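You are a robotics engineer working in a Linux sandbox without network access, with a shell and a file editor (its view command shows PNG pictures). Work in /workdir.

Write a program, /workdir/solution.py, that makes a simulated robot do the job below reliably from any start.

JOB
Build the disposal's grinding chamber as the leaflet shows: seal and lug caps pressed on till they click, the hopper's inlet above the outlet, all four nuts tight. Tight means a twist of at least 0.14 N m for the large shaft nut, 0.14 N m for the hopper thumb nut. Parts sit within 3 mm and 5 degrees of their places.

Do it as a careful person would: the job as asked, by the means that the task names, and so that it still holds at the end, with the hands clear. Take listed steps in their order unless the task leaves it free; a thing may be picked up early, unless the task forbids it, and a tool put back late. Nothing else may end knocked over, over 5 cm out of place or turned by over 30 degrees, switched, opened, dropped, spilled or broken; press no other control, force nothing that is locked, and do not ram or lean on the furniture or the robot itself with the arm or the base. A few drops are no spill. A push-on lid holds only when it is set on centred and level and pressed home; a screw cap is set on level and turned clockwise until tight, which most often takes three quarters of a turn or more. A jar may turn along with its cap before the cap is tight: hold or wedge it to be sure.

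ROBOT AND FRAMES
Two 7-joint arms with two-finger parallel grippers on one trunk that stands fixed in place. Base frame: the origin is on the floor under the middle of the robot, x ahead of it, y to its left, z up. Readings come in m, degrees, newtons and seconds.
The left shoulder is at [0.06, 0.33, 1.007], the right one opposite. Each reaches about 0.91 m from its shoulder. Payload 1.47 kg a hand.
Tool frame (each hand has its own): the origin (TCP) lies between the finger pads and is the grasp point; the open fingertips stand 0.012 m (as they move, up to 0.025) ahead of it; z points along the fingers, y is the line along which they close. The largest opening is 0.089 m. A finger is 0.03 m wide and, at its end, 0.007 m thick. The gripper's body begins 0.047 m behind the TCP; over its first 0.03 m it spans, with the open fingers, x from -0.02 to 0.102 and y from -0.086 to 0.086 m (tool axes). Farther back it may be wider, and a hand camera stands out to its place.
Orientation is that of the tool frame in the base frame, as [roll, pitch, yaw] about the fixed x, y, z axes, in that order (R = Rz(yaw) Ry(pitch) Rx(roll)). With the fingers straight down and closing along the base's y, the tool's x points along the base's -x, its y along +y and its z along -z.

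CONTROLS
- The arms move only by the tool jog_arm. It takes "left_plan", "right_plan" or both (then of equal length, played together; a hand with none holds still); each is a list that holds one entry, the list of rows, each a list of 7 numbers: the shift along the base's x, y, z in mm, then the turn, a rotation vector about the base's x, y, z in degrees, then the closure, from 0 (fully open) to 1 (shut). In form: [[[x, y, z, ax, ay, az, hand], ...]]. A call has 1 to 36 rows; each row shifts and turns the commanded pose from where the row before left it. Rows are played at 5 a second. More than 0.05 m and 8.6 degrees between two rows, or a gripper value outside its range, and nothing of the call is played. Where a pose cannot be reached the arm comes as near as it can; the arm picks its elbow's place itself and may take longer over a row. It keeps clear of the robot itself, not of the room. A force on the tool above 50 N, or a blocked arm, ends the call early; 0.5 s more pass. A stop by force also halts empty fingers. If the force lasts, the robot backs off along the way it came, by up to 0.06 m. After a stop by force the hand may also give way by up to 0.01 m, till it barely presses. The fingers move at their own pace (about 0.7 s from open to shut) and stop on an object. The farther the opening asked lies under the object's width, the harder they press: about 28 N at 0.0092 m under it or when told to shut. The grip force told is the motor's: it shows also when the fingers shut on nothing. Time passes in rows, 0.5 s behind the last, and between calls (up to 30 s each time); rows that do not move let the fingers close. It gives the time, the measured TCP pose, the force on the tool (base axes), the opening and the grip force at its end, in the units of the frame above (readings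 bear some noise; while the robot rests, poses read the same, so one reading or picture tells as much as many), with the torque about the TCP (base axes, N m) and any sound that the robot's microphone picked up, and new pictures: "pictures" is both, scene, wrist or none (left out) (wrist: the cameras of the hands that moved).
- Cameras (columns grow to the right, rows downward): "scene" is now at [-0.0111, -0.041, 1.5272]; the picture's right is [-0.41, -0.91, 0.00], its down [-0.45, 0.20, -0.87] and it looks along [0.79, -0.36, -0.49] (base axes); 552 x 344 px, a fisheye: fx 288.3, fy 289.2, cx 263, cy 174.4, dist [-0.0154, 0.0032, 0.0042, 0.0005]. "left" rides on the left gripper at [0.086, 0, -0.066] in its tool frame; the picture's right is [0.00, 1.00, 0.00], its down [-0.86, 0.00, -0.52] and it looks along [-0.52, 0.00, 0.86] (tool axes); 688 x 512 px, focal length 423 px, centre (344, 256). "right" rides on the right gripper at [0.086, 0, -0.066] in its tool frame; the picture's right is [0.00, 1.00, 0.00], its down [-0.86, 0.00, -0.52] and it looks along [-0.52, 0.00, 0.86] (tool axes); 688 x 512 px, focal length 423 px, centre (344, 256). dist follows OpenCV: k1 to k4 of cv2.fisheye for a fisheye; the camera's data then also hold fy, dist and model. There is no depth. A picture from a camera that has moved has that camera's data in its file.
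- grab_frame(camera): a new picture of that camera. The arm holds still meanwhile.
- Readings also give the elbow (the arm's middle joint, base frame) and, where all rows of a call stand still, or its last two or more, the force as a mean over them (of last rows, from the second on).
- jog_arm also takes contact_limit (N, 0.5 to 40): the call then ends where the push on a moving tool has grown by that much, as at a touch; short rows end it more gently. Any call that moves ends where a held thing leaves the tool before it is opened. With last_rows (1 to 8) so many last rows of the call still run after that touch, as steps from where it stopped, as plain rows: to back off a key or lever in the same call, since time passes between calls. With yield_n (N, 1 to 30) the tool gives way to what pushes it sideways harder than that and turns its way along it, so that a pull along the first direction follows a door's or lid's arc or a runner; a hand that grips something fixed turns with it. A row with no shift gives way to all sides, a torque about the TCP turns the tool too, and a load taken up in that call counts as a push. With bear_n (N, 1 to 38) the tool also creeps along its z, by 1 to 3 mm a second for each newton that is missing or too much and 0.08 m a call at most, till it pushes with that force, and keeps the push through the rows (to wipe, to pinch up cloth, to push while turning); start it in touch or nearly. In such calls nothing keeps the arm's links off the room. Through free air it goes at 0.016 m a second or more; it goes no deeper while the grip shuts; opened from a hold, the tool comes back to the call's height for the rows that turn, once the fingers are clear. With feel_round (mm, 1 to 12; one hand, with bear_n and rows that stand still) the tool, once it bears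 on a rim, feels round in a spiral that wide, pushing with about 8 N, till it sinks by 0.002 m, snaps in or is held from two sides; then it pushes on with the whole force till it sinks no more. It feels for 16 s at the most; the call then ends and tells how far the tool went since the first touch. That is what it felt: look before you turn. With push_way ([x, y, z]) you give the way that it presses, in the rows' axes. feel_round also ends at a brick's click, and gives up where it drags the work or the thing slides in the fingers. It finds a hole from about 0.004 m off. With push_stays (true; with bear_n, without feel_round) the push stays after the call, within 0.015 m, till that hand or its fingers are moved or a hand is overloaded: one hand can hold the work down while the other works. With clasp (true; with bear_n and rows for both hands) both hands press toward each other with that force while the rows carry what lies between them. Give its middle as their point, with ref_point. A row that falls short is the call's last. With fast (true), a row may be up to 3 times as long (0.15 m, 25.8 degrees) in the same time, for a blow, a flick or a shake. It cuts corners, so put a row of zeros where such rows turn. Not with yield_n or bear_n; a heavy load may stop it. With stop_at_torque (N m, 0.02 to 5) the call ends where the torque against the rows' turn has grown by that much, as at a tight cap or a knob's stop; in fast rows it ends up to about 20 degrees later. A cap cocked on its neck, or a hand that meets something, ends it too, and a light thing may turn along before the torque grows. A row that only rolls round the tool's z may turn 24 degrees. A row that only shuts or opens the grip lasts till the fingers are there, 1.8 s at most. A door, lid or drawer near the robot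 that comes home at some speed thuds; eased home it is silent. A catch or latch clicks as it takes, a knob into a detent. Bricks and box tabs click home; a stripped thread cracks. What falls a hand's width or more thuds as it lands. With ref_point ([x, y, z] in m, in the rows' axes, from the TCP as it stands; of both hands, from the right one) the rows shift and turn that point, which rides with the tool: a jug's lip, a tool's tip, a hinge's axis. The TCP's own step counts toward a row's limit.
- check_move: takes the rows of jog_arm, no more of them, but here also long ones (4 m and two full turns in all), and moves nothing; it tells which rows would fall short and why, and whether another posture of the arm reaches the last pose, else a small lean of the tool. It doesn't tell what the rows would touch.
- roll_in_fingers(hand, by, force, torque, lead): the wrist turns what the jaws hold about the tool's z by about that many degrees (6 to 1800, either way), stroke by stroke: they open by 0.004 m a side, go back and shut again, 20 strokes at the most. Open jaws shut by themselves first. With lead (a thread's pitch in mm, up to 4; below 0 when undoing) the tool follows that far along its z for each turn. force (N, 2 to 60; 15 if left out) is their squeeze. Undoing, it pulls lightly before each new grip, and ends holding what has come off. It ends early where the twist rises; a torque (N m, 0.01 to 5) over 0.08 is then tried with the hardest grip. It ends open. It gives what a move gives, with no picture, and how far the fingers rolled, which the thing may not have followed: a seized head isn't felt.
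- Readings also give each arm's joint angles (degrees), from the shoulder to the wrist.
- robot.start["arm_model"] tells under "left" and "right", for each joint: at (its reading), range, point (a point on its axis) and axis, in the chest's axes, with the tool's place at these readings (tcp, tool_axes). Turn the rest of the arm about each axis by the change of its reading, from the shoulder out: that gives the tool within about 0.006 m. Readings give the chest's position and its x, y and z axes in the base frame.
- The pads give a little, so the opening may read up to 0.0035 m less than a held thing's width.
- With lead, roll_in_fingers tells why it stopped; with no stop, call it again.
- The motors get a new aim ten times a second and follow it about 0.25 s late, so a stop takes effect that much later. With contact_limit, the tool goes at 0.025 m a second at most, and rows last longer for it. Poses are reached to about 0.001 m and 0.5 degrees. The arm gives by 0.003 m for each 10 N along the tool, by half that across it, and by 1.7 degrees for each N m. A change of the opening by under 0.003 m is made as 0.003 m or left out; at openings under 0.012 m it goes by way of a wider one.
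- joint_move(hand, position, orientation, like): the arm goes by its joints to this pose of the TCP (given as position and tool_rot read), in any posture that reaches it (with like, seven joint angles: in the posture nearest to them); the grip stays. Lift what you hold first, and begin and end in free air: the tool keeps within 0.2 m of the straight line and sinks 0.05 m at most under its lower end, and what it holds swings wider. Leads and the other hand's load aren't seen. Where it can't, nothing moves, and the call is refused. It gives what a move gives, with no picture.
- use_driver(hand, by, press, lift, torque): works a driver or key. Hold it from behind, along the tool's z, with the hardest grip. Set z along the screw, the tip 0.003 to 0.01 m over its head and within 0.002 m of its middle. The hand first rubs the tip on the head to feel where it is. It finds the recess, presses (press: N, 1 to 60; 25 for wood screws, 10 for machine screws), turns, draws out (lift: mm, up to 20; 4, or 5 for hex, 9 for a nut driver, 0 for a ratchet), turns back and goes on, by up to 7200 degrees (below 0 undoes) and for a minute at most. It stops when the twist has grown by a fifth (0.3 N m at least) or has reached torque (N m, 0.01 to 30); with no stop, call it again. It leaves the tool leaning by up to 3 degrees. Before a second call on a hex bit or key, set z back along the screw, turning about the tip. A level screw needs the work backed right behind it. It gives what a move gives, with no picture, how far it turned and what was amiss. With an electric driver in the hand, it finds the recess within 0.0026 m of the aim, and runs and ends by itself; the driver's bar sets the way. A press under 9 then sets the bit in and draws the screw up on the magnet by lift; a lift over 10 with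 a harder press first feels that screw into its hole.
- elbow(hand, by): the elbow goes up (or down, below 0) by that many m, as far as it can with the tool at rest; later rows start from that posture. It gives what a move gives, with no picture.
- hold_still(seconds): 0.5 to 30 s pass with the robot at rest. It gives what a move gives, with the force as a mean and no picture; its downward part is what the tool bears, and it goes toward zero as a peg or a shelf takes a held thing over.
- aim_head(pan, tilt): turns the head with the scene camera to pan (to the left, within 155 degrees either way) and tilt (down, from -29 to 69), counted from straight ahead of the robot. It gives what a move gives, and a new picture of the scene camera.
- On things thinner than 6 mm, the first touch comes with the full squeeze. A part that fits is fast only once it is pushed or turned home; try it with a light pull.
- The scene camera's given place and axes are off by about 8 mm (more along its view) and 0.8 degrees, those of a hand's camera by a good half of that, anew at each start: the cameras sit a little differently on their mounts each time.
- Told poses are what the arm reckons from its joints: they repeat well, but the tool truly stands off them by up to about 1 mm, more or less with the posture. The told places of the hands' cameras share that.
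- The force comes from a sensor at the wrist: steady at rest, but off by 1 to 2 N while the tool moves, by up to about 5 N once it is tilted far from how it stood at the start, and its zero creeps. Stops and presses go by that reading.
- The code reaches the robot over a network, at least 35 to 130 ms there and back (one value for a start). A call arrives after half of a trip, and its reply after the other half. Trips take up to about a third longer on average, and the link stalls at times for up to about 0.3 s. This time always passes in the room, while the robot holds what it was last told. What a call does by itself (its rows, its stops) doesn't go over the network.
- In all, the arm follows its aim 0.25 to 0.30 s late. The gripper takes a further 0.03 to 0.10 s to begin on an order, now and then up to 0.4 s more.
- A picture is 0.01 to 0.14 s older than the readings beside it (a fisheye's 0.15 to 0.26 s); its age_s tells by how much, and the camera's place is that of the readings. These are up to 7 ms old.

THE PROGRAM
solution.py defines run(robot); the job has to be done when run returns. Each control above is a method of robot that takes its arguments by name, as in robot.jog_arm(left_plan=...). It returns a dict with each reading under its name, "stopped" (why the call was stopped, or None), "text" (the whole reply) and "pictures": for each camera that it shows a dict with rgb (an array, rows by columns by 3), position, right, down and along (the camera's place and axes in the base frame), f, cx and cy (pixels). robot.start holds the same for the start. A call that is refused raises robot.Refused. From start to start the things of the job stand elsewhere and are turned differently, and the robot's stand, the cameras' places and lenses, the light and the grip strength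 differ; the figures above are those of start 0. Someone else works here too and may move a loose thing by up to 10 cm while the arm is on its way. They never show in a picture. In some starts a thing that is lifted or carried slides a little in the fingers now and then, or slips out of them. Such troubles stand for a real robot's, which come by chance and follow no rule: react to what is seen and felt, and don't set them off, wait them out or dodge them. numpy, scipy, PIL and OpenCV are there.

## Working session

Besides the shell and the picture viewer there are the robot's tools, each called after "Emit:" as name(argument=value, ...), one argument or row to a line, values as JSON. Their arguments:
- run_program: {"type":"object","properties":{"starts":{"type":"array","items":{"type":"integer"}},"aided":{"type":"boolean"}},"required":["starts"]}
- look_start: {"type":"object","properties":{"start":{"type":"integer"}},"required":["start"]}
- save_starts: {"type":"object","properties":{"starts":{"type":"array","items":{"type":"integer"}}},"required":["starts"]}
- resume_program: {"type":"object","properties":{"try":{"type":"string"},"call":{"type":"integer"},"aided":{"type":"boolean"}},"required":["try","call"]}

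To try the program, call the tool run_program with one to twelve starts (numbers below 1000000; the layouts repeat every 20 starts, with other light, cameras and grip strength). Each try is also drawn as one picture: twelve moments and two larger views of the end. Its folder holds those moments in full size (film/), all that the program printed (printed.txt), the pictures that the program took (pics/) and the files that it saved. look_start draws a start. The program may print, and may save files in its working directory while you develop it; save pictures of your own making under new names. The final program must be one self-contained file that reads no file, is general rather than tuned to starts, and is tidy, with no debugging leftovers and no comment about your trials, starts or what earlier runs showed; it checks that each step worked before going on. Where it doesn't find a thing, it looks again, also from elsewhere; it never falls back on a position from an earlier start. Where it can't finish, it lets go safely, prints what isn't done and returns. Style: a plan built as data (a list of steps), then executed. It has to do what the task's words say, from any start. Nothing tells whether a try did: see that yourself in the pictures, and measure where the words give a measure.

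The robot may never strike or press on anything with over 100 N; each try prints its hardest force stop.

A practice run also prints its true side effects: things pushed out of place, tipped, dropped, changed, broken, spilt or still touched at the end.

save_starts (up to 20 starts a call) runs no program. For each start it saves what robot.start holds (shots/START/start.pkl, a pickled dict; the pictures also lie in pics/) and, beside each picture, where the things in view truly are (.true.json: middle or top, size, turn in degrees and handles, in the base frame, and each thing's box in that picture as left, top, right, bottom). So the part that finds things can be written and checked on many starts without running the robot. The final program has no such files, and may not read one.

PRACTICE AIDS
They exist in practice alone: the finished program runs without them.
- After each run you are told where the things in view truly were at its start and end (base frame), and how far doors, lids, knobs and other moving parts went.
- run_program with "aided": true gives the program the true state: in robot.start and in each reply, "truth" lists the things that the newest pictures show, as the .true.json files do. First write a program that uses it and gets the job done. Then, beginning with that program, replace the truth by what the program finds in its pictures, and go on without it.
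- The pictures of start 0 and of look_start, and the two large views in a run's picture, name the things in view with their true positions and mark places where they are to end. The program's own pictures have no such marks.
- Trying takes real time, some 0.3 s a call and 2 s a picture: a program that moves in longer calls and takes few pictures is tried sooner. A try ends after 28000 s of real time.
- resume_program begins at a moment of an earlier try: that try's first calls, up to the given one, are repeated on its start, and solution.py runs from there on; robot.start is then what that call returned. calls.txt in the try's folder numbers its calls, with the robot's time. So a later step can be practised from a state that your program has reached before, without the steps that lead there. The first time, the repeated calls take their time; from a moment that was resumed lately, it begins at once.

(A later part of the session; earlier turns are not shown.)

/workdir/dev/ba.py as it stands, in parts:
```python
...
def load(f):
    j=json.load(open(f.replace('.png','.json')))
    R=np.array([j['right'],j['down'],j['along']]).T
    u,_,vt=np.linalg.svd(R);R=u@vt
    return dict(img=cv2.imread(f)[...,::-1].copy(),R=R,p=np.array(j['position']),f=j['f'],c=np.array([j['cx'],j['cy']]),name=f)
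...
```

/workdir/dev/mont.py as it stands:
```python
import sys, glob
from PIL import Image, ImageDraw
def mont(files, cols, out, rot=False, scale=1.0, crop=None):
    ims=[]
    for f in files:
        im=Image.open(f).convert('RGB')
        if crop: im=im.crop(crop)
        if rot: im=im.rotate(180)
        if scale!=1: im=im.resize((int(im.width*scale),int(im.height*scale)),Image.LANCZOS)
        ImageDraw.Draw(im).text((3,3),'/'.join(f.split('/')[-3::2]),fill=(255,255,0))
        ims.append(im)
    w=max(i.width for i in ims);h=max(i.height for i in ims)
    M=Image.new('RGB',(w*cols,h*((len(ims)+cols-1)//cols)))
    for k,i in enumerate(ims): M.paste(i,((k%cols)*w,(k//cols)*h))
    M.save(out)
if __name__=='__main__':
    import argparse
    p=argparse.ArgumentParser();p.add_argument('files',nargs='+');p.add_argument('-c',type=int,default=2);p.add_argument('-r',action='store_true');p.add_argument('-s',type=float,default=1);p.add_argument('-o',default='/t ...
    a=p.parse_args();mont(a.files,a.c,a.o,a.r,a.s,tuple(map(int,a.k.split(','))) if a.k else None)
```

```bash
cd /workdir; cat dev/m2.py dev/m3.py dev/m4.py dev/m5.py; ls runs/007_start1 runs/007_start1/pics; cat runs/007_start1/calls.txt | cut -c1-150 | tail -40; cat shots/0/pics/000_scene.true.json | head -c 3000
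```

```text
from m1 import *
x=pickle.load(open('/tmp/x.pkl','rb'));x.update(rr=48.7,rri=44.7,hr=4)
pr=lambda x:{k:round(float(v),2) for k,v in x.items()}
x,e,q=solve(build,x,V,[k for k in x if k not in('cf','ck')],sigs=(2,1.5,1.5,1,1));print(e,q,pr(x))
x1,e,q=solve(build,x,V,[k for k in x if k not in('ck',)],sigs=(2,1.5,1.5,1,1));print(e,q,pr(x1))
x2,e,q=solve(build,x1,V,[k for k in x],sigs=(2,1.5,1.5,1,1));print(e,q,pr(x2))
pickle.dump(x2,open('/tmp/x2.pkl','wb'))
for i in range(14):
    y,e,q=solve(lambda x:[build(x)[i]],x2,V,['x','y','z','yaw'],sigs=(1.5,1,1));print(i,round(e,2),round(q,2),[round(y[k]-x2[k],2) for k in ('x','y','z','yaw')])
from eng import *
import pickle,sys
x0=pickle.load(open('/tmp/x2.pkl','rb')); cal=calof(x0)[:6]
R=[View(f) for f in sorted(glob.glob('../runs/006_start1/pics/*right.png'))[1:]]
pr=lambda x:{k:round(float(v),2) for k,v in x.items()}
def fly(x):
    m=[Round(x['r'],0,x['h']),Round(x['rh'],x['h'],x['hh'],x['hole'],draw='tbs')]
    m+=[Slab([(x['fl'],-x['fw']),(x['fl'],x['fw'])][:0]+[(-x['fl'],-x['fw']),(x['fl'],-x['fw'])],x['hh']-.01,x['hh'],t,'t') for t in (0,180)]
    for s in (-1,1): m+=[Round(x['rp'],x['h'],x['hp'],at=(s*x['d'],0),draw='tbs',n=16),Round(x['rq'],x['hp'],x['hq'],at=(s*x['d'],0),draw='ts',n=16)]
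    for a in (56,73,90,107,124):
        a=90+(a-90)/17*x['da']
        for s in (-1,1): m.append(Round(x['ro'],x['h']-.01,x['h'],at=(x['Ro']*np.cos(np.radians(a)),s*x['Ro']*np.sin(np.radians(a))),draw='t',n=12))
    return m
ring=lambda x:[Round(x['r'],0,x['h'],x['hole'],draw='tbshl')]
def lug(x): return [Round(x['r'],0,x['h'],x['hole'],draw='tbshl'),Slab([(4,-x['w0']),(x['l'],-x['w1']),(x['l'],x['w1']),(4,x['w0'])],0,x['h'])]
P={'fly':(fly,R[0:3],dict(x=506,y=-374,yaw=-90,r=47,h=4,rh=14,hh=20,hole=6.8,fl=3.5,fw=5,rp=3.5,hp=13,d=31,rq=2.7,hq=19,da=18.5,ro=2.7,Ro=39)),
 'ring':(ring,R[3:6],dict(x=503,y=-252,r=54,h=36,hole=50)),
 'seal':(ring,R[9:12],dict(x=289,y=-225,r=17.5,h=9,hole=9)),
 'spacer':(ring,R[9:15],dict(x=288,y=-281,r=13,h=10,hole=7)),
 'nut':(ring,R[12:15],dict(x=288,y=-337,r=13,h=12,hole=4.5)),
 'thumb':(ring,R[6:9],dict(x=404,y=-282,r=11,h=12,hole=3.5)),
 'cap':(ring,R[6:9]+R[12:15],dict(x=346,y=-338,r=7.5,h=10,hole=0)),
 'lug':(lug,R[6:12],dict(x=346,y=-281,yaw=-90,r=8.5,h=9,hole=4,w0=6.5,w1=4,l=15.5))}
items=[]
for n,(f,V,x) in P.items():
    x['z']=744
    build=lambda x:[(f(x),frame(Rz(x.get('yaw',0)),np.array([x['x'],x['y'],x['z']])*MM),v,cal) for v in V]
    x,e,q=solve(build,x,V,[k for k in ('x','y','yaw') if k in x],sigs=(6,5,4,3,2))
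    x,e,q=solve(build,x,V,[k for k in x if k not in ('fl',) and not(n=='fly' and k=='hole')],sigs=(3,2,2,1.5,1,1));print(n,round(e,2),round(q,2),pr(x))
    items+=build(x)[:2] if n=='fly' else build(x)[1:2]
sheet(items,'/tmp/a.png',3,520)
from eng import *
import m1,pickle
x0=pickle.load(open('/tmp/x2.pkl','rb'))
L=[View(f) for f in sorted(glob.glob('../runs/006_start1/pics/*left.png'))[1:14]]
pr=lambda x:{k:round(float(v),2) for k,v in x.items()}
m=m1.motor(x0)
x=dict(x=444.8,y=-23.25,z=861,yaw=-93.3,c0=0,c1=0,c2=0,c3=0,c4=0,c5=0)
b=lambda x:[(m,frame(Rz(x['yaw']),np.array([x['x'],x['y'],x['z']])*MM),v,calof(x)) for v in L[10:13]]
x,e,q=solve(b,x,0,['c0','c1','c2'],sigs=(12,10,8,6,4,3))
x,e,q=solve(b,x,0,list(x),sigs=(4,3,2,2,1.5,1,1));print(e,q,pr(x));cal=calof(x)
def hop(x):
    m=[Round(x['rf'],0,x['hf']),Round(x['rb'],x['hf'],x['hb'],draw='tbs'),Round(x['rn'],x['hn'],x['h'],x['hole'],draw='tbsh')]
    m+=[Round(x['rb']+(x['rn']-x['rb'])*(k+1)/5,x['hb'],x['hb']+(x['hn']-x['hb'])*(k+1)/5,draw='') for k in range(4)]
    for a in (90,210,330):
        at=(x['R']*np.cos(np.radians(a)),x['R']*np.sin(np.radians(a)))
        m+=[Round(x['ro'],x['hf']-.01,x['hf'],at=at,draw='t',n=16),Slab([(56,-x['e0']),(x['e1'],-x['e2']),(x['e3'],-x['e4']),(x['e3'],x['e4']),(x['e1'],x['e2']),(56,x['e0'])],0,x['hf'],a)]
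    return m
ring=lambda x:[Round(x['r'],0,x['h'],x['hole'],draw='tbshl')]
P={'hop':(hop,L[0:5],dict(x=527,y=247,yaw=-92,z=744,rf=67,hf=5,rb=58,hb=60,rn=40,hn=81,h=105,hole=36,R=92,ro=4,e0=19,e1=96,e2=10.5,e3=103,e4=4.8)),
 'gas':(ring,L[5:10],dict(x=375,y=305,z=752,r=64,h=8,hole=55))}
items=[]
for n,(f,V,x) in P.items():
    build=lambda x:[(f(x),frame(Rz(x.get('yaw',0)),np.array([x['x'],x['y'],x['z']])*MM),v,cal) for v in V]
    x,e,q=solve(build,x,V,[k for k in ('x','y','yaw') if k in x],sigs=(6,5,4,3,2))
    x,e,q=solve(build,x,V,[k for k in x],sigs=(5,4,4,3,3,2,2,1.5,1,1));print(n,round(e,2),round(q,2),pr(x))
    items+=[build(x)[i] for i in ((0,1,4) if n=='hop' else (0,4))]
sheet(items+b(dict(x=444.8,y=-23.25,z=861,yaw=-93.3,**{f'c{i}':(cal[i]*1000 if i<3 else np.degrees(cal[i])) for i in range(6)}))[:1],'/tmp/a.png',3,600)
exec(open('m4.py').read().split("P={'hop'")[0])
x.update(hx=516.65,hy=247,hyaw=-92.6,hz=744,rf=68.5,hf=4,rb=58.4,hb=58,rn=42,hn=82,h=105,hole=38,R=92,ro=4.2,e0=20,e1=96,e2=11,e3=103,e4=5,gx=374.6,gy=305,gz=752,gr=64,gh=8,gi=55)
def build(x):
    c=calof(x)
    return b(x)+[(hop(x),frame(Rz(x['hyaw']),np.array([x['hx'],x['hy'],x['hz']])*MM),v,c) for v in L[:5]]+[([Round(x['gr'],0,x['gh'],x['gi'],draw='tbshl')],frame(np.eye(3),np.array([x['gx'],x['gy'],x['gz']])*MM),v,c) for v in L[5:10]]
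x,e,q=solve(build,x,0,list(x),sigs=(2,2,1.5,1.5,1,1,1));print(e,q,pr(x))
S=build(x);sheet([S[i] for i in (3,4,7,8,12,0)],'/tmp/a.png',3,600)
runs/007_start1:
calls.txt
film
film.png
pics
printed.txt
solution.py

runs/007_start1/pics:
000_left.json
000_left.png
000_right.json
000_right.png
000_scene.json
000_scene.png
015_right.json
015_right.png
019_right.json
019_right.png
028_right.json
028_right.png
042_right.json
042_right.png
048_right.json
048_right.png
062_right.json
062_right.png
068_right.json
068_right.png
081_right.json
081_right.png
085_right.json
085_right.png
094_right.json
094_right.png
097_right.json
097_right.png
100_right.json
100_right.png
103_right.json
103_right.png
106_right.json
106_right.png
109_right.json
109_right.png
48 79.1 s hold_still
49 79.2 s grab_frame
50 82.7 s jog_arm
51 83.8 s jog_arm
52 85.0 s jog_arm
53 86.1 s hold_still
54 86.2 s grab_frame
55 87.1 s jog_arm
56 89.0 s joint_move
57 89.9 s jog_arm
58 91.5 s jog_arm
59 92.8 s jog_arm
60 93.8 s jog_arm
61 95.9 s jog_arm
62 98.6 s joint_move
63 100.4 s jog_arm
64 101.5 s hold_still
65 101.7 s grab_frame
66 104.5 s jog_arm
67 105.5 s hold_still
68 105.7 s grab_frame
69 107.1 s jog_arm
70 108.4 s jog_arm
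71 109.7 s jog_arm
72 111.0 s jog_arm
73 112.4 s jog_arm
74 114.3 s jog_arm
75 115.4 s hold_still
76 115.5 s grab_frame
77 144.0 s roll_in_fingers
78 144.1 s grab_frame
79 172.6 s roll_in_fingers
80 172.7 s grab_frame
81 200.9 s roll_in_fingers
82 201.0 s grab_frame
83 229.5 s roll_in_fingers
84 229.6 s grab_frame
85 230.7 s jog_arm
86 231.8 s hold_still
87 231.9 s grab_frame
{"time_s": 0.0, "things": [{"name": "compact disposal motor", "centre": [0.667, -0.132, 0.825], "size": [0.2, 0.203, 0.171], "yaw": -97.0, "tilt": 0, "foot_top_z": [0.74, 0.911], "box": [180, 233, 247, 306]}, {"name": "shaft spacer", "centre": [0.564, -0.398, 0.749], "size": [0.026, 0.025, 0.01], "yaw": -83.0, "tilt": 0, "foot_top_z": [0.744, 0.754]}, {"name": "flywheel", "centre": [0.791, -0.464, 0.754], "size": [0.094, 0.094, 0.02], "yaw": -83.0, "tilt": 0, "foot_top_z": [0.744, 0.764], "box": [271, 224, 294, 239]}, {"name": "swivel lug", "centre": [0.615, -0.339, 0.748], "size": [0.024, 0.017, 0.009], "yaw": -83.0, "tilt": 0, "foot_top_z": [0.744, 0.753]}, {"name": "swivel lug", "centre": [0.622, -0.395, 0.748], "size": [0.024, 0.017, 0.009], "yaw": -83.0, "tilt": 0, "foot_top_z": [0.744, 0.753]}, {"name": "grind ring", "centre": [0.773, -0.343, 0.762], "size": [0.108, 0.108, 0.036], "yaw": -83.0, "tilt": 0, "foot_top_z": [0.744, 0.78], "box": [242, 226, 271, 252]}, {"name": "body gasket", "centre": [0.591, 0.199, 0.756], "size": [0.128, 0.128, 0.008], "yaw": -90.0, "tilt": 0, "foot_top_z": [0.752, 0.76], "box": [101, 292, 146, 333]}, {"name": "hopper", "centre": [0.744, 0.146, 0.796], "size": [0.183, 0.188, 0.105], "yaw": -90.0, "tilt": 0, "foot_top_z": [0.744, 0.849], "box": [108, 249, 163, 303]}, {"name": "shaft seal", "centre": [0.557, -0.343, 0.748], "size": [0.036, 0.034, 0.009], "yaw": -83.0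, "tilt": 0, "foot_top_z": [0.744, 0.753], "box": [275, 275, 286, 285]}, {"name": "large shaft nut", "centre": [0.57, -0.454, 0.75], "size": [0.026, 0.025, 0.012], "yaw": -83.0, "tilt": 0, "foot_top_z": [0.744, 0.756], "box": [303, 264, 311, 271]}, {"name": "lug cap", "centre": [0.628, -0.447, 0.749], "size": [0.015, 0.015, 0.01], "yaw": -83.0, "tilt": 0, "foot_top_z": [0.744, 0.754]}, {"name": "lug cap", "centre": [0.635, -0.503, 0.749], "size": [0.015, 0.015, 0.01], "yaw": -83.0, "tilt": 0, "foot_top_z": [0.744, 0.754]}, {"name": "hopper thumb nut", "centre": [0.577, -0.509, 0.75], "size": [0.022, 0.021, 0.012], "yaw": -83.0, "tilt": 0, "foot_top_z": [0.744, 0.756]}, {"name": "hopper thumb nut", "centre": [0.679, -0.385, 0.75], "size": [0.022, 0.021, 0.012], "yaw": -83.0, "tilt": 0, "foot_top_z": [0.744, 0.756]}, {"name": "hopper thumb nut", "centre": [0.686, -0.44, 0.75], "size": [0.022, 0.021, 0.012], "yaw": -83.0, "tilt": 0, "foot_top_z": [0.744, 0.756]}, {"name": "flywheel tray", "centre": [0.684, -0.412, 0.745], "size": [0.25, 0.33, 0.011], "yaw": -83.0, "tilt": 0, "foot_top_z": [0.74, 0.751], "box": [235, 218, 335, 294]}]}
```

View /workdir/start0/pics/000_scene.png

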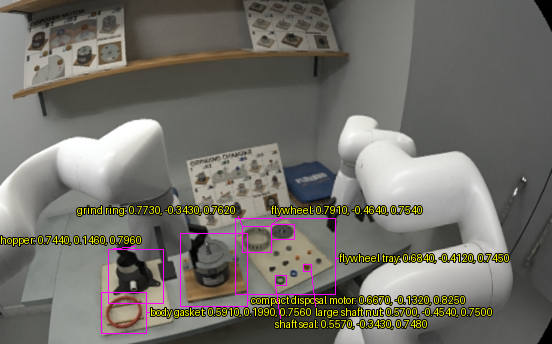

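```bash
cd /workdir; P=runs/007_start1/pics; python3 dev/mont.py $P/015_right.png $P/019_right.png $P/042_right.png $P/062_right.png $P/081_right.png $P/109_right.png -c 3 -o /tmp/m.png; cat runs/007_start1/printed.txt | cut -c1-260 | tail -32
```

```text
over 79.1 [444.7, -23.0, 949.9] [-179.9, -0.1, 86.5] F [-0.1, -0.4, -2.7] M [0.06, -0.03, -0.01] 26.4 28.0  ['hardest press of base, trunk or arm so far: 60 N', 'stops so far: 2']
down 82.7 [445.5, -23.2, 913.8] [-179.9, -0.1, 86.5] F [-0.4, 0.0, -2.4] M [-0.03, -0.06, -0.01] 26.4 27.9 stopped in row 14 (right hand): the force on the tool changed by as much as was asked; the commanded pose now  ['hardest press of base, trunk or arm so f
     flywheel [0.445, -0.023, 0.89] 86.0 0 [0.88, 0.9]
     flywheel tray [0.406, -0.31, 0.745] -90.0 0 [0.74, 0.751]
open 38 89.9 [288.0, -337.4, 930.1] [-180.0, 0.1, 0.1] F [0.0, 0.0, 0.0] M [0.0, 0.0, -0.01] 36.5 0.1  ['hardest press of base, trunk or arm so far: 60 N', 'stops so far: 2']
grip 93.8 [288.6, -337.5, 772.4] [180.0, 0.2, 0.1] F [-0.1, 0.1, -0.3] M [-0.02, -0.03, -0.01] 26.1 28.0  ['hardest press of base, trunk or arm so far: 60 N', 'stops so far: 2']
lifted 95.9 [288.3, -337.4, 980.3] [180.0, 0.2, 0.1] F [-0.3, 0.0, -1.1] M [-0.01, -0.05, -0.01] 26.1 27.9  ['hardest press of base, trunk or arm so far: 60 N', 'stops so far: 2']
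over 101.5 [445.2, -22.8, 945.5] [-180.0, 0.1, 40.1] F [-0.5, 0.2, -0.6] M [-0.03, -0.08, 0.0] 26.1 27.9  ['hardest press of base, trunk or arm so far: 60 N', 'stops so far: 2']
down 104.5 [445.2, -23.1, 937.1] [-180.0, 0.1, 40.1] F [-0.3, -1.0, 0.3] M [0.01, -0.01, 0.0] 26.1 28.1 stopped in row 11 (right hand): the force on the tool changed by as much as was asked; the commanded pose now  ['hardest press of base, trunk or arm so far:
bear 107.1 [445.2, -23.1, 937.1] [-180.0, 0.1, 40.1] F [-2.0, -2.3, 5.1] M [-0.05, 0.05, -0.01] 26.1 28.2  ['hardest press of base, trunk or arm so far: 60 N', 'stops so far: 2']
turn 108.4 [445.2, -23.0, 936.9] [-180.0, 0.0, -4.8] F [-0.9, -1.0, 2.4] M [-0.04, -0.01, 0.02] 26.1 27.9  ['hardest press of base, trunk or arm so far: 60 N', 'stops so far: 2']
turn 109.7 [445.3, -23.0, 936.8] [180.0, 0.0, -49.8] F [-1.3, -1.2, 3.4] M [-0.07, 0.02, 0.02] 26.1 28.5  ['hardest press of base, trunk or arm so far: 60 N', 'stops so far: 2']
turn 111.0 [445.3, -22.9, 936.6] [180.0, 0.0, -95.0] F [-1.6, -1.0, 4.1] M [-0.08, -0.05, 0.02] 26.1 27.9  ['hardest press of base, trunk or arm so far: 60 N', 'stops so far: 2']
     large shaft nut [0.445, -0.023, 0.914] 175.0 0 [0.908, 0.92]
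roll 144.0 [445.7, -22.6, 934.6] [179.7, 0.0, 40.1] F [-0.1, 0.0, -0.2] M [-0.01, -0.02, 0.0] 38.9 0.1  ['hardest press of base, trunk or arm so far: 60 N', 'stops so far: 2', 'fingers rolled: 360.0', 'strokes: 4']
     flywheel [0.445, -0.023, 0.89] 86.0 0 [0.88, 0.9]
     large shaft nut [0.445, -0.023, 0.913] 175.0 0 [0.907, 0.919]
     flywheel tray [0.406, -0.31, 0.745] -90.0 0 [0.74, 0.751]
roll 172.6 [445.4, -22.9, 933.7] [179.9, -0.2, 39.8] F [-0.3, 0.0, -0.1] M [0.0, -0.05, -0.01] 38.9 0.1  ['hardest press of base, trunk or arm so far: 60 N', 'stops so far: 2', 'fingers rolled: 360.0', 'strokes: 4']
     flywheel [0.445, -0.023, 0.89] 86.0 0 [0.88, 0.9]
     large shaft nut [0.445, -0.023, 0.911] 175.0 0 [0.905, 0.917]
     flywheel tray [0.406, -0.31, 0.745] -90.0 0 [0.74, 0.751]
roll 200.9 [445.4, -22.8, 932.8] [179.6, 0.1, 39.8] F [-0.1, -0.1, 0.0] M [0.01, -0.02, -0.01] 38.3 0.0  ['hardest press of base, trunk or arm so far: 60 N', 'stops so far: 2', 'fingers rolled: 360.0', 'strokes: 4']
     flywheel [0.445, -0.023, 0.89] 86.0 0 [0.88, 0.9]
     large shaft nut [0.445, -0.023, 0.91] 177.0 0 [0.904, 0.916]
     flywheel tray [0.406, -0.31, 0.745] -90.0 0 [0.74, 0.751]
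roll 229.5 [445.3, -22.6, 932.0] [179.3, -0.4, 40.2] F [-0.3, 0.3, 0.0] M [-0.04, -0.05, -0.01] 39.1 0.0  ['hardest press of base, trunk or arm so far: 60 N', 'stops so far: 2', 'fingers rolled: 360.0', 'strokes: 4']
     flywheel [0.445, -0.023, 0.89] 86.0 0 [0.88, 0.9]
     large shaft nut [0.445, -0.023, 0.909] -177.0 0 [0.903, 0.915]
     flywheel tray [0.406, -0.31, 0.745] -90.0 0 [0.74, 0.751]
     flywheel [0.445, -0.023, 0.89] 86.0 0 [0.88, 0.9]
     large shaft nut [0.445, -0.023, 0.909] -177.0 0 [0.903, 0.915]
```

View /tmp/m.png

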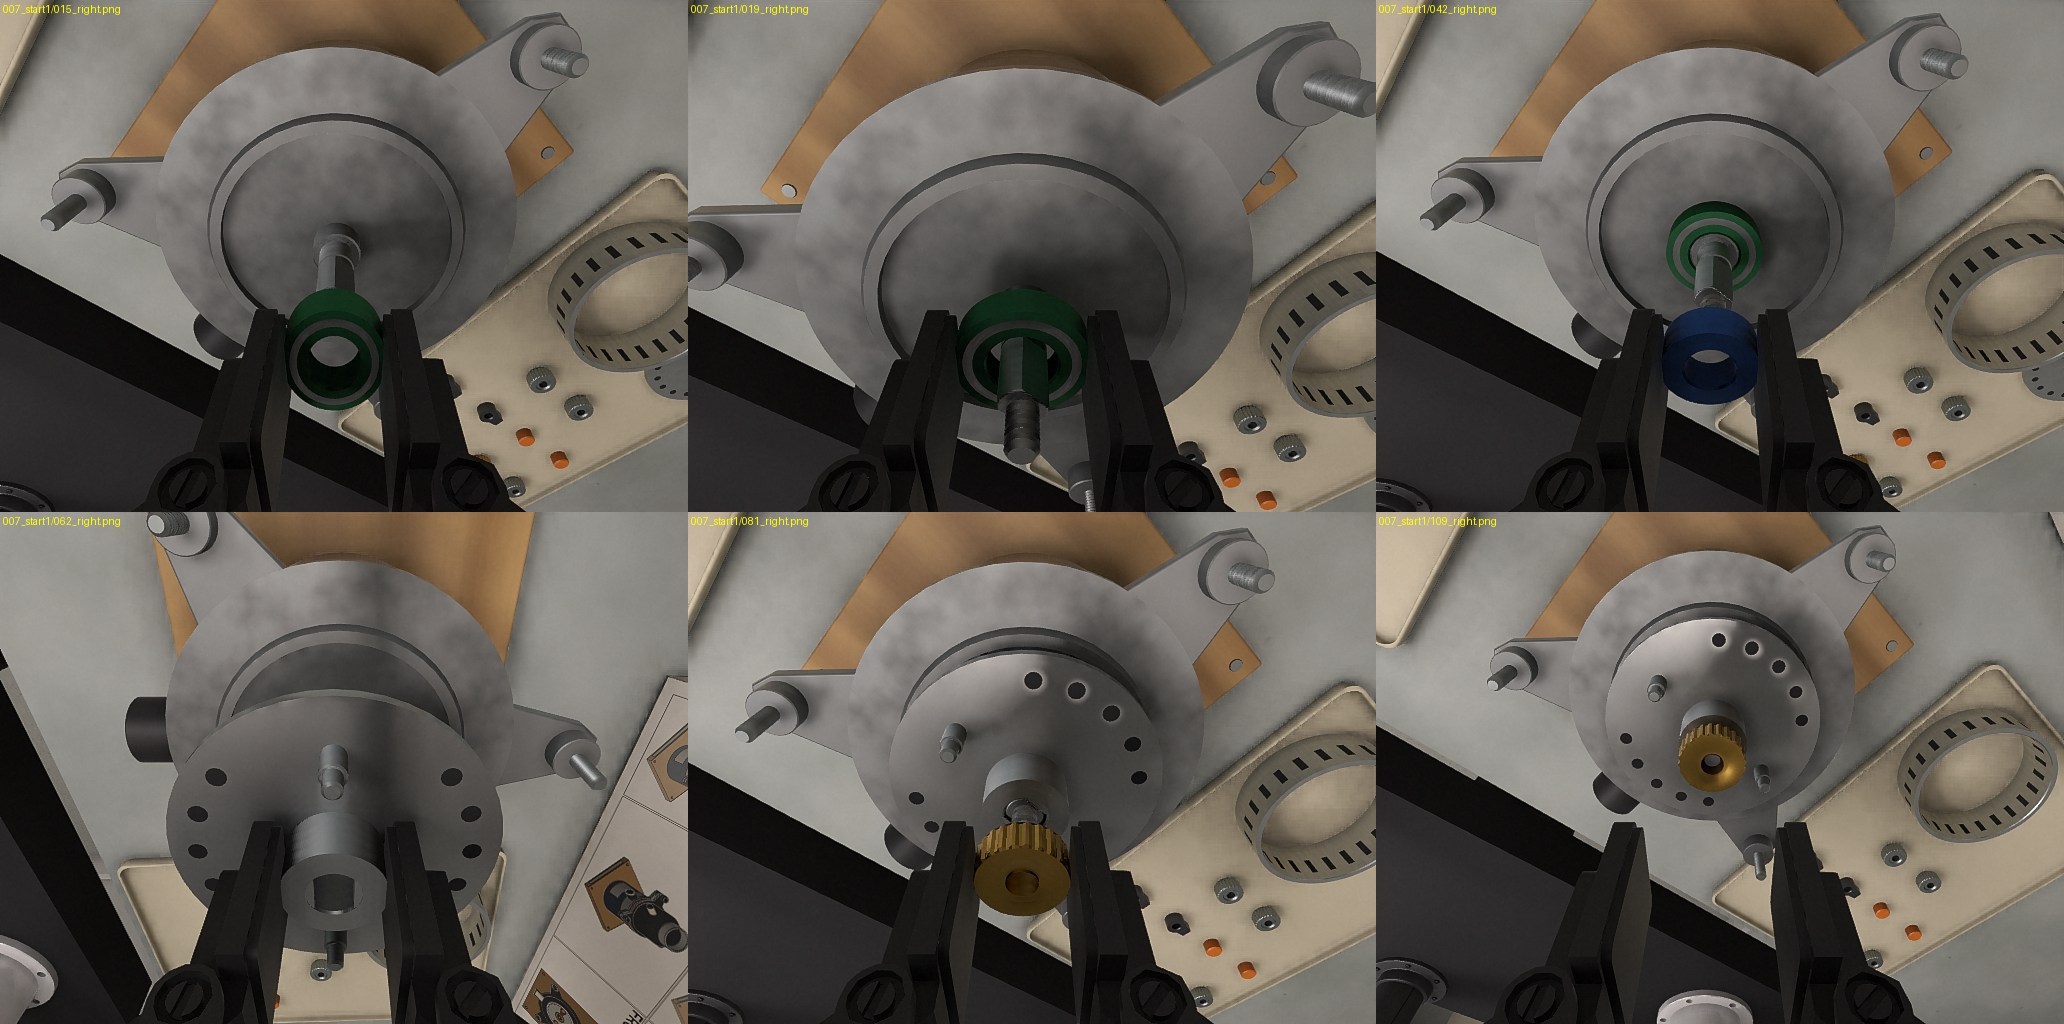

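```bash
cd /workdir; cat > dev/lay.py <<'E'
import json,glob,pickle,numpy as np
def things(s):
    out={}
    for f in sorted(glob.glob(f'/workdir/shots/{s}/pics/*.true.json')):
        for t in json.load(open(f))['things']:
            L=out.setdefault(t['name'],[])
            if not any(np.hypot(*(np.array(u['centre'])-t['centre'])[:2])<.005 for u in L): L.append(t)
    return out
if __name__=='__main__':
  SL,SR=np.array([.06,.33]),np.array([.06,-.33])
  for s in range(20):
    T=things(s);st=pickle.load(open(f'/workdir/shots/{s}/start.pkl','rb'))
    m=T['compact disposal motor'][0];c=np.array(m['centre'][:2]);y=m['yaw']
    studs=[c+.092*np.array([np.cos(np.radians(y+a)),np.sin(np.radians(y+a))]) for a in(90,210,330)]
    d=lambda p:'%3d/%3d'%(np.linalg.norm(p[:2]-SL)*1000,np.linalg.norm(p[:2]-SR)*1000)
    g=lambda n:(d(np.array(T[n][0]['centre'])) if n in T else '  -    ')
    hy=T['hopper'][0]['yaw'] if 'hopper' in T else np.nan
    tr=T.get('flywheel tray',[{}])[0]
    print('%2d'%s,c,'%4d'%y,d(c),'studs',*[d(p) for p in studs],'hop',g('hopper'),'dyaw %4.0f'%((y-hy+180)%360-180),'gas',g('body gasket'),'fly',g('flywheel'),'ring',g('grind ring'),'tray',tr.get('centre',[0])[:2],tr.get('yaw'),'elb',np.round(st['right_elbow'],2))
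  print(set(n for s in range(20) for n in things(s)))
E
python3 dev/lay.py
cat > solution.py <<'E'
def run(robot):
    for pan,tilt in ((-120,15),(-70,15),(-30,45),(20,45),(70,15)):
        robot.aim_head(pan=pan,tilt=tilt)
E
```

```text
 0 [ 0.667 -0.132]  -97 762/638 studs 843/722 684/637 768/565 hop 708/833 dyaw   -7 gas 546/749 fly 1079/743 ring 980/713 tray [0.684, -0.412] -83.0 elb [ 0.07 -0.25  1.29]
 1 [ 0.447 -0.023]  -93 523/493 studs 597/566 438/520 546/407 hop 472/741 dyaw   -1 gas 315/708 fly 833/448 ring 731/449 tray [0.406, -0.31] -90.0 elb [ 0.   -0.19  1.26]
 2 [0.673 0.006]  -89 693/699 studs 775/781 616/701 697/623 hop 712/915 dyaw   -2 gas 554/833 fly 996/726 ring 904/715 tray [0] None elb [-0.01 -0.15  1.23]
 3 [ 0.679 -0.068]  -95 735/672 studs 818/754 659/675 738/596 hop 741/892 dyaw    1 gas 586/825 fly 1045/738 ring 956/726 tray [0.692, -0.353] -88.0 elb [ 0.03 -0.21  1.28]
 4 [ 0.673 -0.076]  103 735/663 studs 675/573 825/701 714/725 hop 765/904 dyaw -164 gas 607/826 fly 1082/770 ring 1007/773 tray [0] None elb [-0.01 -0.39  1.29]
 5 [ 0.618 -0.117]   -8 714/597 studs 672/646 674/505 806/649 hop 736/845 dyaw   86 gas 577/767 fly 1079/744 ring 982/717 tray [0] None elb [-0.02 -0.15  1.23]
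 6 [ 0.519 -0.472]  -54 924/480 studs 918/540 851/389 1008/523 hop 1021/745 dyaw   73 gas 864/659 fly 1162/555 ring 1101/538 tray [0.343, -0.674] -134.0 elb [ 0.04 -0.2   1.27]
 7 [ 0.612 -0.135]    9 721/585 studs 654/608 710/499 809/658 hop 718/831 dyaw   99 gas 557/744 fly 1094/751 ring 1004/732 tray [0] None elb [-0.02 -0.14  1.22]
 8 [ 0.454 -0.006]  -92 517/510 studs 592/582 433/535 539/423 hop 454/723 dyaw    5 gas 299/706 fly 869/484 ring 755/470 tray [0.432, -0.325] -89.0 elb [ 0.03 -0.21  1.28]
 9 [ 0.733 -0.107]  -85 802/708 studs 876/798 717/688 820/649 hop 762/876 dyaw    4 gas 601/783 fly 1116/783 ring 1018/751 tray [0.722, -0.427] -83.0 elb [ 0.07 -0.26  1.3 ]
10 [ 0.688 -0.076]  -96 747/677 studs 830/759 672/680 748/601 hop 730/885 dyaw  -11 gas 568/791 fly 1030/723 ring 946/720 tray [0.681, -0.341] -92.0 elb [-0.01 -0.39  1.29]
11 [ 0.663 -0.014] -107 694/680 studs 784/749 635/709 672/592 hop 693/893 dyaw  -19 gas 535/817 fly 1043/728 ring 948/720 tray [0] None elb [ 0.03 -0.18  1.26]
12 [ 0.687 -0.078]  -12 748/675 studs 720/731 693/583 839/720 hop 757/917 dyaw   73 gas 596/822 fly 1064/760 ring 981/754 tray [0.717, -0.353] -91.0 elb [ 0.03 -0.18  1.26]
13 [ 0.7  -0.02]   17 729/711 studs 666/730 712/626 818/784 hop 750/945 dyaw  103 gas 592/859 fly 1023/762 ring 940/761 tray [0] None elb [-0.03 -0.36  1.29]
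14 [ 0.716 -0.028] -167 747/722 studs 811/709 781/810 657/656 hop 717/919 dyaw  -86 gas 556/822 fly 982/700 ring 896/700 tray [0.659, -0.298] -89.0 elb [ 0.07 -0.2   1.27]
15 [ 0.677 -0.06 ]    8 729/673 studs 674/703 704/584 820/740 hop 702/860 dyaw   98 gas 542/781 fly 1012/691 ring 934/705 tray [0.666, -0.337] -93.0 elb [ 0.03 -0.18  1.26]
16 [ 0.433 -0.011]   75 505/490 studs 425/445 585/458 517/582 hop 462/731 dyaw  168 gas 306/704 fly 854/467 ring 749/459 tray [0.421, -0.328] -88.0 elb [ 0.09 -0.31  1.3 ]
17 [ 0.683 -0.034]   86 721/689 studs 640/611 799/696 733/770 hop 784/948 dyaw  177 gas 626/866 fly 1059/774 ring 971/764 tray [0] None elb [-0.   -0.15  1.23]
18 [ 0.661 -0.132]  -90 758/632 studs 832/720 673/620 775/567 hop 725/838 dyaw   -5 gas 564/740 fly 1070/733 ring 979/716 tray [0] None elb [ 0.02 -0.21  1.28]
19 [ 0.633 -0.129]  -77 734/607 studs 794/698 643/576 772/557 hop 680/816 dyaw    6 gas 518/719 fly 1048/674 ring 957/657 tray [0.619, -0.42] -92.0 elb [ 0.07 -0.25  1.29]
{'flywheel tray', 'lug cap', 'shaft seal', 'flywheel', 'body gasket', 'swivel lug', 'shaft spacer', 'large shaft nut', 'hopper tray', 'grinding chamber leaflet', 'grind ring', 'hopper', 'compact disposal motor', 'hopper thumb nut'}
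```

Emit:
run_program(
  starts=[0,1,6,8],
  aided=true,
)

```text
start 0: the program ran to its end; ended at 9 s after 5 calls; force stops 0; side effects: none; picture: runs/008_start0/film.png
truly, at the start (base frame, m): compact disposal motor middle [0.667, -0.132, 0.825], turned -97.0 degrees; shaft spacer middle [0.564, -0.398, 0.749], turned -83.0 degrees; flywheel middle [0.791, -0.464, 0.754], turned -83.0 degrees; swivel lug middle [0.615, -0.339, 0.748], turned -83.0 degrees; swivel lug middle [0.622, -0.395, 0.748], turned -83.0 degrees; grind ring middle [0.773, -0.343, 0.762], turned -83.0 degrees; body gasket middle [0.591, 0.199, 0.756], turned -90.0 degrees; hopper middle [0.744, 0.146, 0.796], turned -90.0 degrees; shaft seal middle [0.557, -0.343, 0.748], turned -83.0 degrees; large shaft nut middle [0.57, -0.454, 0.75], turned -83.0 degrees; lug cap middle [0.628, -0.447, 0.749], turned -83.0 degrees; lug cap middle [0.635, -0.503, 0.749], turned -83.0 degrees; hopper thumb nut middle [0.577, -0.509, 0.75], turned -83.0 degrees; hopper thumb nut middle [0.679, -0.385, 0.75], turned -83.0 degrees; hopper thumb nut middle [0.686, -0.44, 0.75], turned -83.0 degrees; flywheel tray middle [0.684, -0.412, 0.745], turned -83.0 degrees
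truly, at the end (base frame, m): compact disposal motor middle [0.667, -0.132, 0.825], turned -97.0 degrees; shaft spacer middle [0.564, -0.398, 0.749], turned -83.0 degrees; flywheel middle [0.791, -0.464, 0.754], turned -83.0 degrees; swivel lug middle [0.615, -0.339, 0.748], turned -83.0 degrees; swivel lug middle [0.622, -0.395, 0.748], turned -83.0 degrees; grind ring middle [0.773, -0.343, 0.762], turned -83.0 degrees; body gasket middle [0.591, 0.199, 0.756], turned -90.0 degrees; hopper middle [0.744, 0.146, 0.796], turned -90.0 degrees; shaft seal middle [0.557, -0.343, 0.748], turned -83.0 degrees; large shaft nut middle [0.57, -0.454, 0.75], turned -83.0 degrees; lug cap middle [0.628, -0.447, 0.749], turned -83.0 degrees; lug cap middle [0.635, -0.503, 0.749], turned -83.0 degrees; hopper thumb nut middle [0.577, -0.509, 0.75], turned -83.0 degrees; hopper thumb nut middle [0.679, -0.385, 0.75], turned -83.0 degrees; hopper thumb nut middle [0.686, -0.44, 0.75], turned -83.0 degrees; flywheel tray middle [0.684, -0.412, 0.745], turned -83.0 degrees

start 1: the program ran to its end; ended at 9 s after 5 calls; force stops 0; side effects: none; picture: runs/008_start1/film.png
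truly, at the start (base frame, m): compact disposal motor middle [0.447, -0.023, 0.825], turned -93.0 degrees; shaft spacer middle [0.288, -0.281, 0.749], turned -90.0 degrees; flywheel middle [0.506, -0.374, 0.754], turned -90.0 degrees; swivel lug middle [0.347, -0.229, 0.748], turned -90.0 degrees; swivel lug middle [0.346, -0.285, 0.748], turned -90.0 degrees; grind ring middle [0.503, -0.252, 0.762], turned -90.0 degrees; body gasket middle [0.375, 0.305, 0.756], turned -92.0 degrees; hopper middle [0.525, 0.247, 0.796], turned -92.0 degrees; shaft seal middle [0.289, -0.225, 0.748], turned -90.0 degrees; large shaft nut middle [0.288, -0.337, 0.75], turned -90.0 degrees; lug cap middle [0.346, -0.338, 0.749], turned -90.0 degrees; lug cap middle [0.346, -0.394, 0.749], turned -90.0 degrees; hopper thumb nut middle [0.288, -0.393, 0.75], turned -90.0 degrees; hopper thumb nut middle [0.404, -0.282, 0.75], turned -90.0 degrees; hopper thumb nut middle [0.404, -0.338, 0.75], turned -90.0 degrees; flywheel tray middle [0.406, -0.31, 0.745], turned -90.0 degrees
truly, at the end (base frame, m): compact disposal motor middle [0.447, -0.023, 0.825], turned -93.0 degrees; flywheel middle [0.506, -0.374, 0.754], turned -90.0 degrees; swivel lug middle [0.347, -0.229, 0.748], turned -90.0 degrees; swivel lug middle [0.346, -0.285, 0.748], turned -90.0 degrees; grind ring middle [0.503, -0.252, 0.762], turned -90.0 degrees; body gasket middle [0.375, 0.305, 0.756], turned -92.0 degrees; hopper middle [0.525, 0.247, 0.796], turned -92.0 degrees; lug cap middle [0.346, -0.338, 0.749], turned -90.0 degrees; lug cap middle [0.346, -0.394, 0.749], turned -90.0 degrees; hopper thumb nut middle [0.404, -0.282, 0.75], turned -90.0 degrees; hopper thumb nut middle [0.404, -0.338,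 0.75], turned -90.0 degrees; flywheel tray middle [0.406, -0.31, 0.745], turned -90.0 degrees; grinding chamber leaflet middle [0.725, -0.266, 0.873], turned -97.0 degrees; hopper tray middle [0.463, 0.267, 0.746], turned -92.0 degrees

start 6: the program ran to its end; ended at 9 s after 5 calls; force stops 0; side effects: none; picture: runs/008_start6/film.png
truly, at the start (base frame, m): compact disposal motor middle [0.519, -0.472, 0.825], turned -54.0 degrees; shaft spacer middle [0.277, -0.572, 0.749], turned -134.0 degrees; flywheel middle [0.371, -0.79, 0.754], turned -134.0 degrees; swivel lug middle [0.355, -0.575, 0.748], turned -134.0 degrees; swivel lug middle [0.317, -0.615, 0.748], turned -134.0 degrees; grind ring middle [0.452, -0.699, 0.762], turned -134.0 degrees; body gasket middle [0.713, -0.236, 0.756], turned -127.0 degrees; hopper middle [0.804, -0.37, 0.796], turned -127.0 degrees; shaft seal middle [0.316, -0.532, 0.748], turned -134.0 degrees; large shaft nut middle [0.238, -0.613, 0.75], turned -134.0 degrees; lug cap middle [0.28, -0.653, 0.749], turned -134.0 degrees; lug cap middle [0.242, -0.693, 0.749], turned -134.0 degrees; hopper thumb nut middle [0.2, -0.653, 0.75], turned -134.0 degrees; hopper thumb nut middle [0.361, -0.653, 0.75], turned -134.0 degrees; hopper thumb nut middle [0.322, -0.693, 0.75], turned -134.0 degrees; flywheel tray middle [0.343, -0.674, 0.745], turned -134.0 degrees
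truly, at the end (base frame, m): compact disposal motor middle [0.519, -0.472, 0.825], turned -54.0 degrees; shaft spacer middle [0.277, -0.572, 0.749], turned -134.0 degrees; flywheel middle [0.371, -0.79, 0.754], turned -134.0 degrees; swivel lug middle [0.355, -0.575, 0.748], turned -134.0 degrees; swivel lug middle [0.317, -0.615, 0.748], turned -134.0 degrees; grind ring middle [0.452, -0.699, 0.762], turned -134.0 degrees; body gasket middle [0.713, -0.236, 0.756], turned -127.0 degrees; hopper middle [0.804, -0.37, 0.796], turned -127.0 degrees; shaft seal middle [0.316, -0.532, 0.748], turned -134.0 degrees; large shaft nut middle [0.238, -0.613, 0.75], turned -134.0 degrees; lug cap middle [0.28, -0.653, 0.749], turned -134.0 degrees; lug cap middle [0.242, -0.693, 0.749], turned -134.0 degrees; hopper thumb nut middle [0.2, -0.653, 0.75], turned -134.0 degrees; hopper thumb nut middle [0.361, -0.653, 0.75], turned -134.0 degrees; hopper thumb nut middle [0.322, -0.693, 0.75], turned -134.0 degrees; flywheel tray middle [0.343, -0.674, 0.745], turned -134.0 degrees

start 8: the program ran to its end; ended at 9 s after 5 calls; force stops 0; side effects: none; picture: runs/008_start8/film.png
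truly, at the start (base frame, m): compact disposal motor middle [0.454, -0.006, 0.825], turned -92.0 degrees; shaft spacer middle [0.313, -0.3, 0.749], turned -89.0 degrees; flywheel middle [0.54, -0.395, 0.754], turned 90.0 degrees; swivel lug middle [0.37, -0.246, 0.748], turned -89.0 degrees; swivel lug middle [0.371, -0.302, 0.748], turned -89.0 degrees; grind ring middle [0.526, -0.265, 0.762], turned -89.0 degrees; body gasket middle [0.359, 0.31, 0.756], turned -97.0 degrees; hopper middle [0.505, 0.24, 0.796], turned -97.0 degrees; shaft seal middle [0.312, -0.244, 0.748], turned -89.0 degrees; large shaft nut middle [0.314, -0.356, 0.75], turned -89.0 degrees; lug cap middle [0.372, -0.354, 0.749], turned -89.0 degrees; lug cap middle [0.373, -0.41, 0.749], turned -89.0 degrees; hopper thumb nut middle [0.315, -0.412, 0.75], turned -89.0 degrees; hopper thumb nut middle [0.429, -0.297, 0.75], turned -89.0 degrees; hopper thumb nut middle [0.43, -0.353, 0.75], turned -89.0 degrees; flywheel tray middle [0.432, -0.325, 0.745], turned -89.0 degrees
truly, at the end (base frame, m): compact disposal motor middle [0.454, -0.006, 0.825], turned -92.0 degrees; flywheel middle [0.54, -0.395, 0.754], turned 90.0 degrees; swivel lug middle [0.37, -0.246, 0.748], turned -89.0 degrees; swivel lug middle [0.371, -0.302, 0.748], turned -89.0 degrees; grind ring middle [0.526, -0.265, 0.762], turned -89.0 degrees; body gasket middle [0.359, 0.31, 0.756], turned -97.0 degrees; hopper middle [0.505, 0.24, 0.796], turned -97.0 degrees; lug cap middle [0.372, -0.354, 0.749], turned -89.0 degrees; lug cap middle [0.373, -0.41, 0.749], turned -89.0 degrees; hopper thumb nut middle [0.429, -0.297, 0.75], turned -89.0 degrees; hopper thumb nut middle [0.43, -0.353, 0.75], turned -89.0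 degrees; flywheel tray middle [0.432, -0.325, 0.745], turned -89.0 degrees; grinding chamber leaflet middle [0.734, -0.257, 0.873], turned -91.0 degrees; hopper tray middle [0.445, 0.265, 0.746], turned -97.0 degrees
```

```bash
cd /workdir; ls runs/008_start0/pics; F=""; for s in 0 1 6 8; do for k in $(ls runs/008_start$s/pics/*scene.png | tail -5 | tac); do F="$F $k"; done; done; python3 dev/mont.py $F -c 5 -s 0.75 -o /tmp/m.png
```

```text
000_left.json
000_left.png
000_right.json
000_right.png
000_scene.json
000_scene.png
001_scene.json
001_scene.png
002_scene.json
002_scene.png
003_scene.json
003_scene.png
004_scene.json
004_scene.png
005_scene.json
005_scene.png
```

View /tmp/m.png

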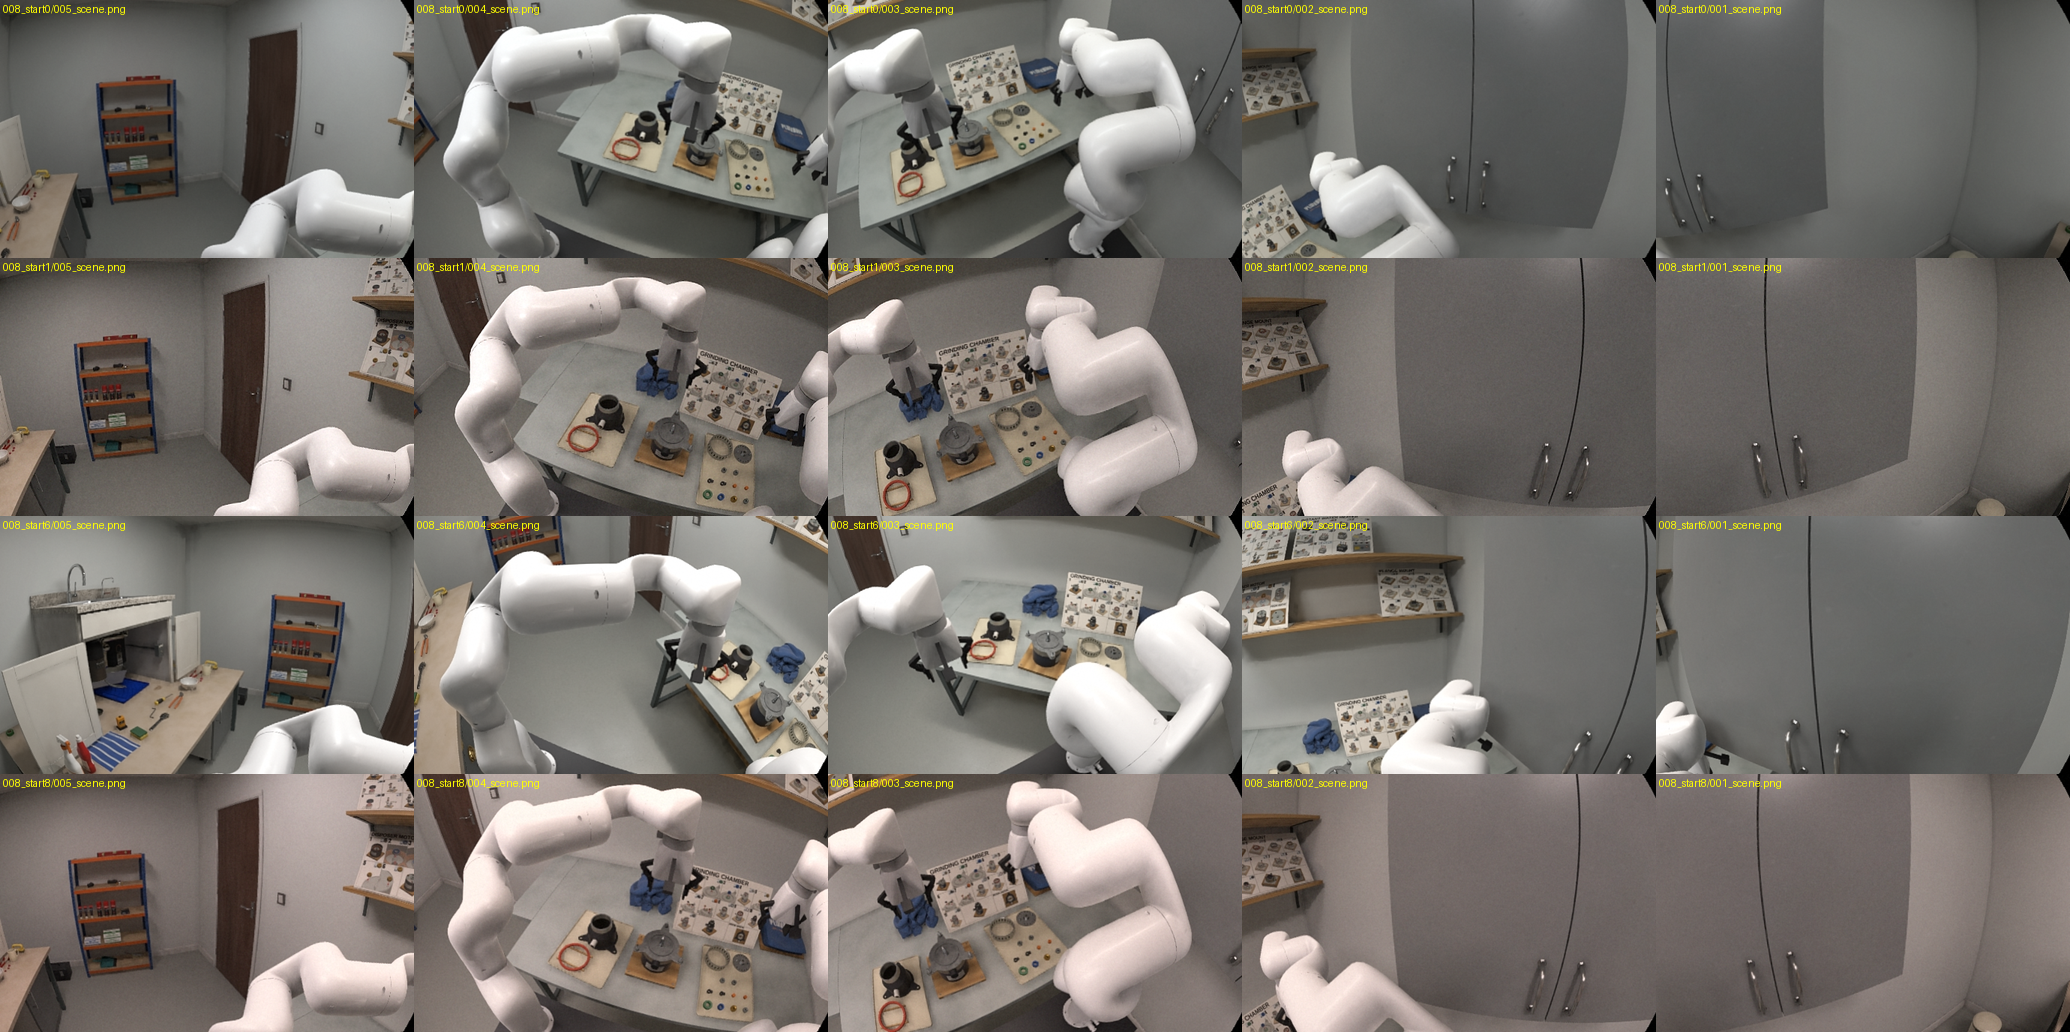

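```bash
cd /workdir; cat runs/008_start0/pics/003_scene.json; cat > dev/ortho.py <<'E'
import numpy as np,cv2,json,glob,sys
from PIL import Image
def load(f):
    j=json.load(open(f.replace('.png','.json')));return j,cv2.imread(f)[...,::-1]
def proj(j,P):
    Q=(P-j['position'])@np.array([j['right'],j['down'],j['along']]).T
    r=np.hypot(Q[...,0],Q[...,1])+1e-9;t=np.arctan2(r,Q[...,2]);k=j['dist'];td=t*(1+k[0]*t**2+k[1]*t**4+k[2]*t**6+k[3]*t**8)
    uv=np.stack([j['f']*td*Q[...,0]/r+j['cx'],j['fy']*td*Q[...,1]/r+j['cy']],-1);uv[t>1.2]=-10;return uv
def ray(j,uv):
    n=(np.array(uv,float)-[j['cx'],j['cy']])/[j['f'],j['fy']];td=np.hypot(*n);t=td;k=j['dist']
    for i in range(9): t=td/(1+k[0]*t**2+k[1]*t**4+k[2]*t**6+k[3]*t**8)
    return np.r_[n/td*np.sin(t),np.cos(t)]@np.array([j['right'],j['down'],j['along']])
if __name__=='__main__':
  rows=[]
  for s in (0,1,6,8):
    X,Y=np.meshgrid(np.arange(1.4,0,-.003),np.arange(.9,-1.1,-.003),indexing='ij');P=np.stack([X,Y,0*X+.74],-1);ims=[]
    for k in (4,3,2):
        j,im=load(f'runs/008_start{s}/pics/00{k}_scene.png');uv=proj(j,P).astype(np.float32);o=cv2.remap(im,uv[...,0],uv[...,1],cv2.INTER_CUBIC).copy()
        for x in np.arange(0,1.41,.2): cv2.line(o,(0,int((1.4-x)/.003)),(700,int((1.4-x)/.003)),(255,255,0),1);cv2.putText(o,'%.1f'%x,(0,int((1.4-x)/.003)-2),0,.4,(255,255,0))
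        for y in np.arange(-1,.9,.2): cv2.line(o,(int((.9-y)/.003),0),(int((.9-y)/.003),700),(255,255,0),1);cv2.putText(o,'%.1f'%y,(int((.9-y)/.003),12),0,.4,(255,255,0))
        ims.append(o)
    rows.append(np.hstack(ims))
  Image.fromarray(np.vstack(rows)).save('/tmp/m.png')
E
python3 dev/ortho.py
```

```text
{"position": [-0.0252, -0.0445, 1.5016], "right": [-0.501, -0.8654, 0.0], "down": [-0.6121, 0.3544, -0.7069], "along": [0.6118, -0.3542, -0.7073], "f": 288.3, "cx": 263.0, "cy": 174.4, "fy": 289.2, "dist": [-0.0154, 0.0032, 0.0042, 0.0005], "model": "fisheye", "age_s": 0.164}
```

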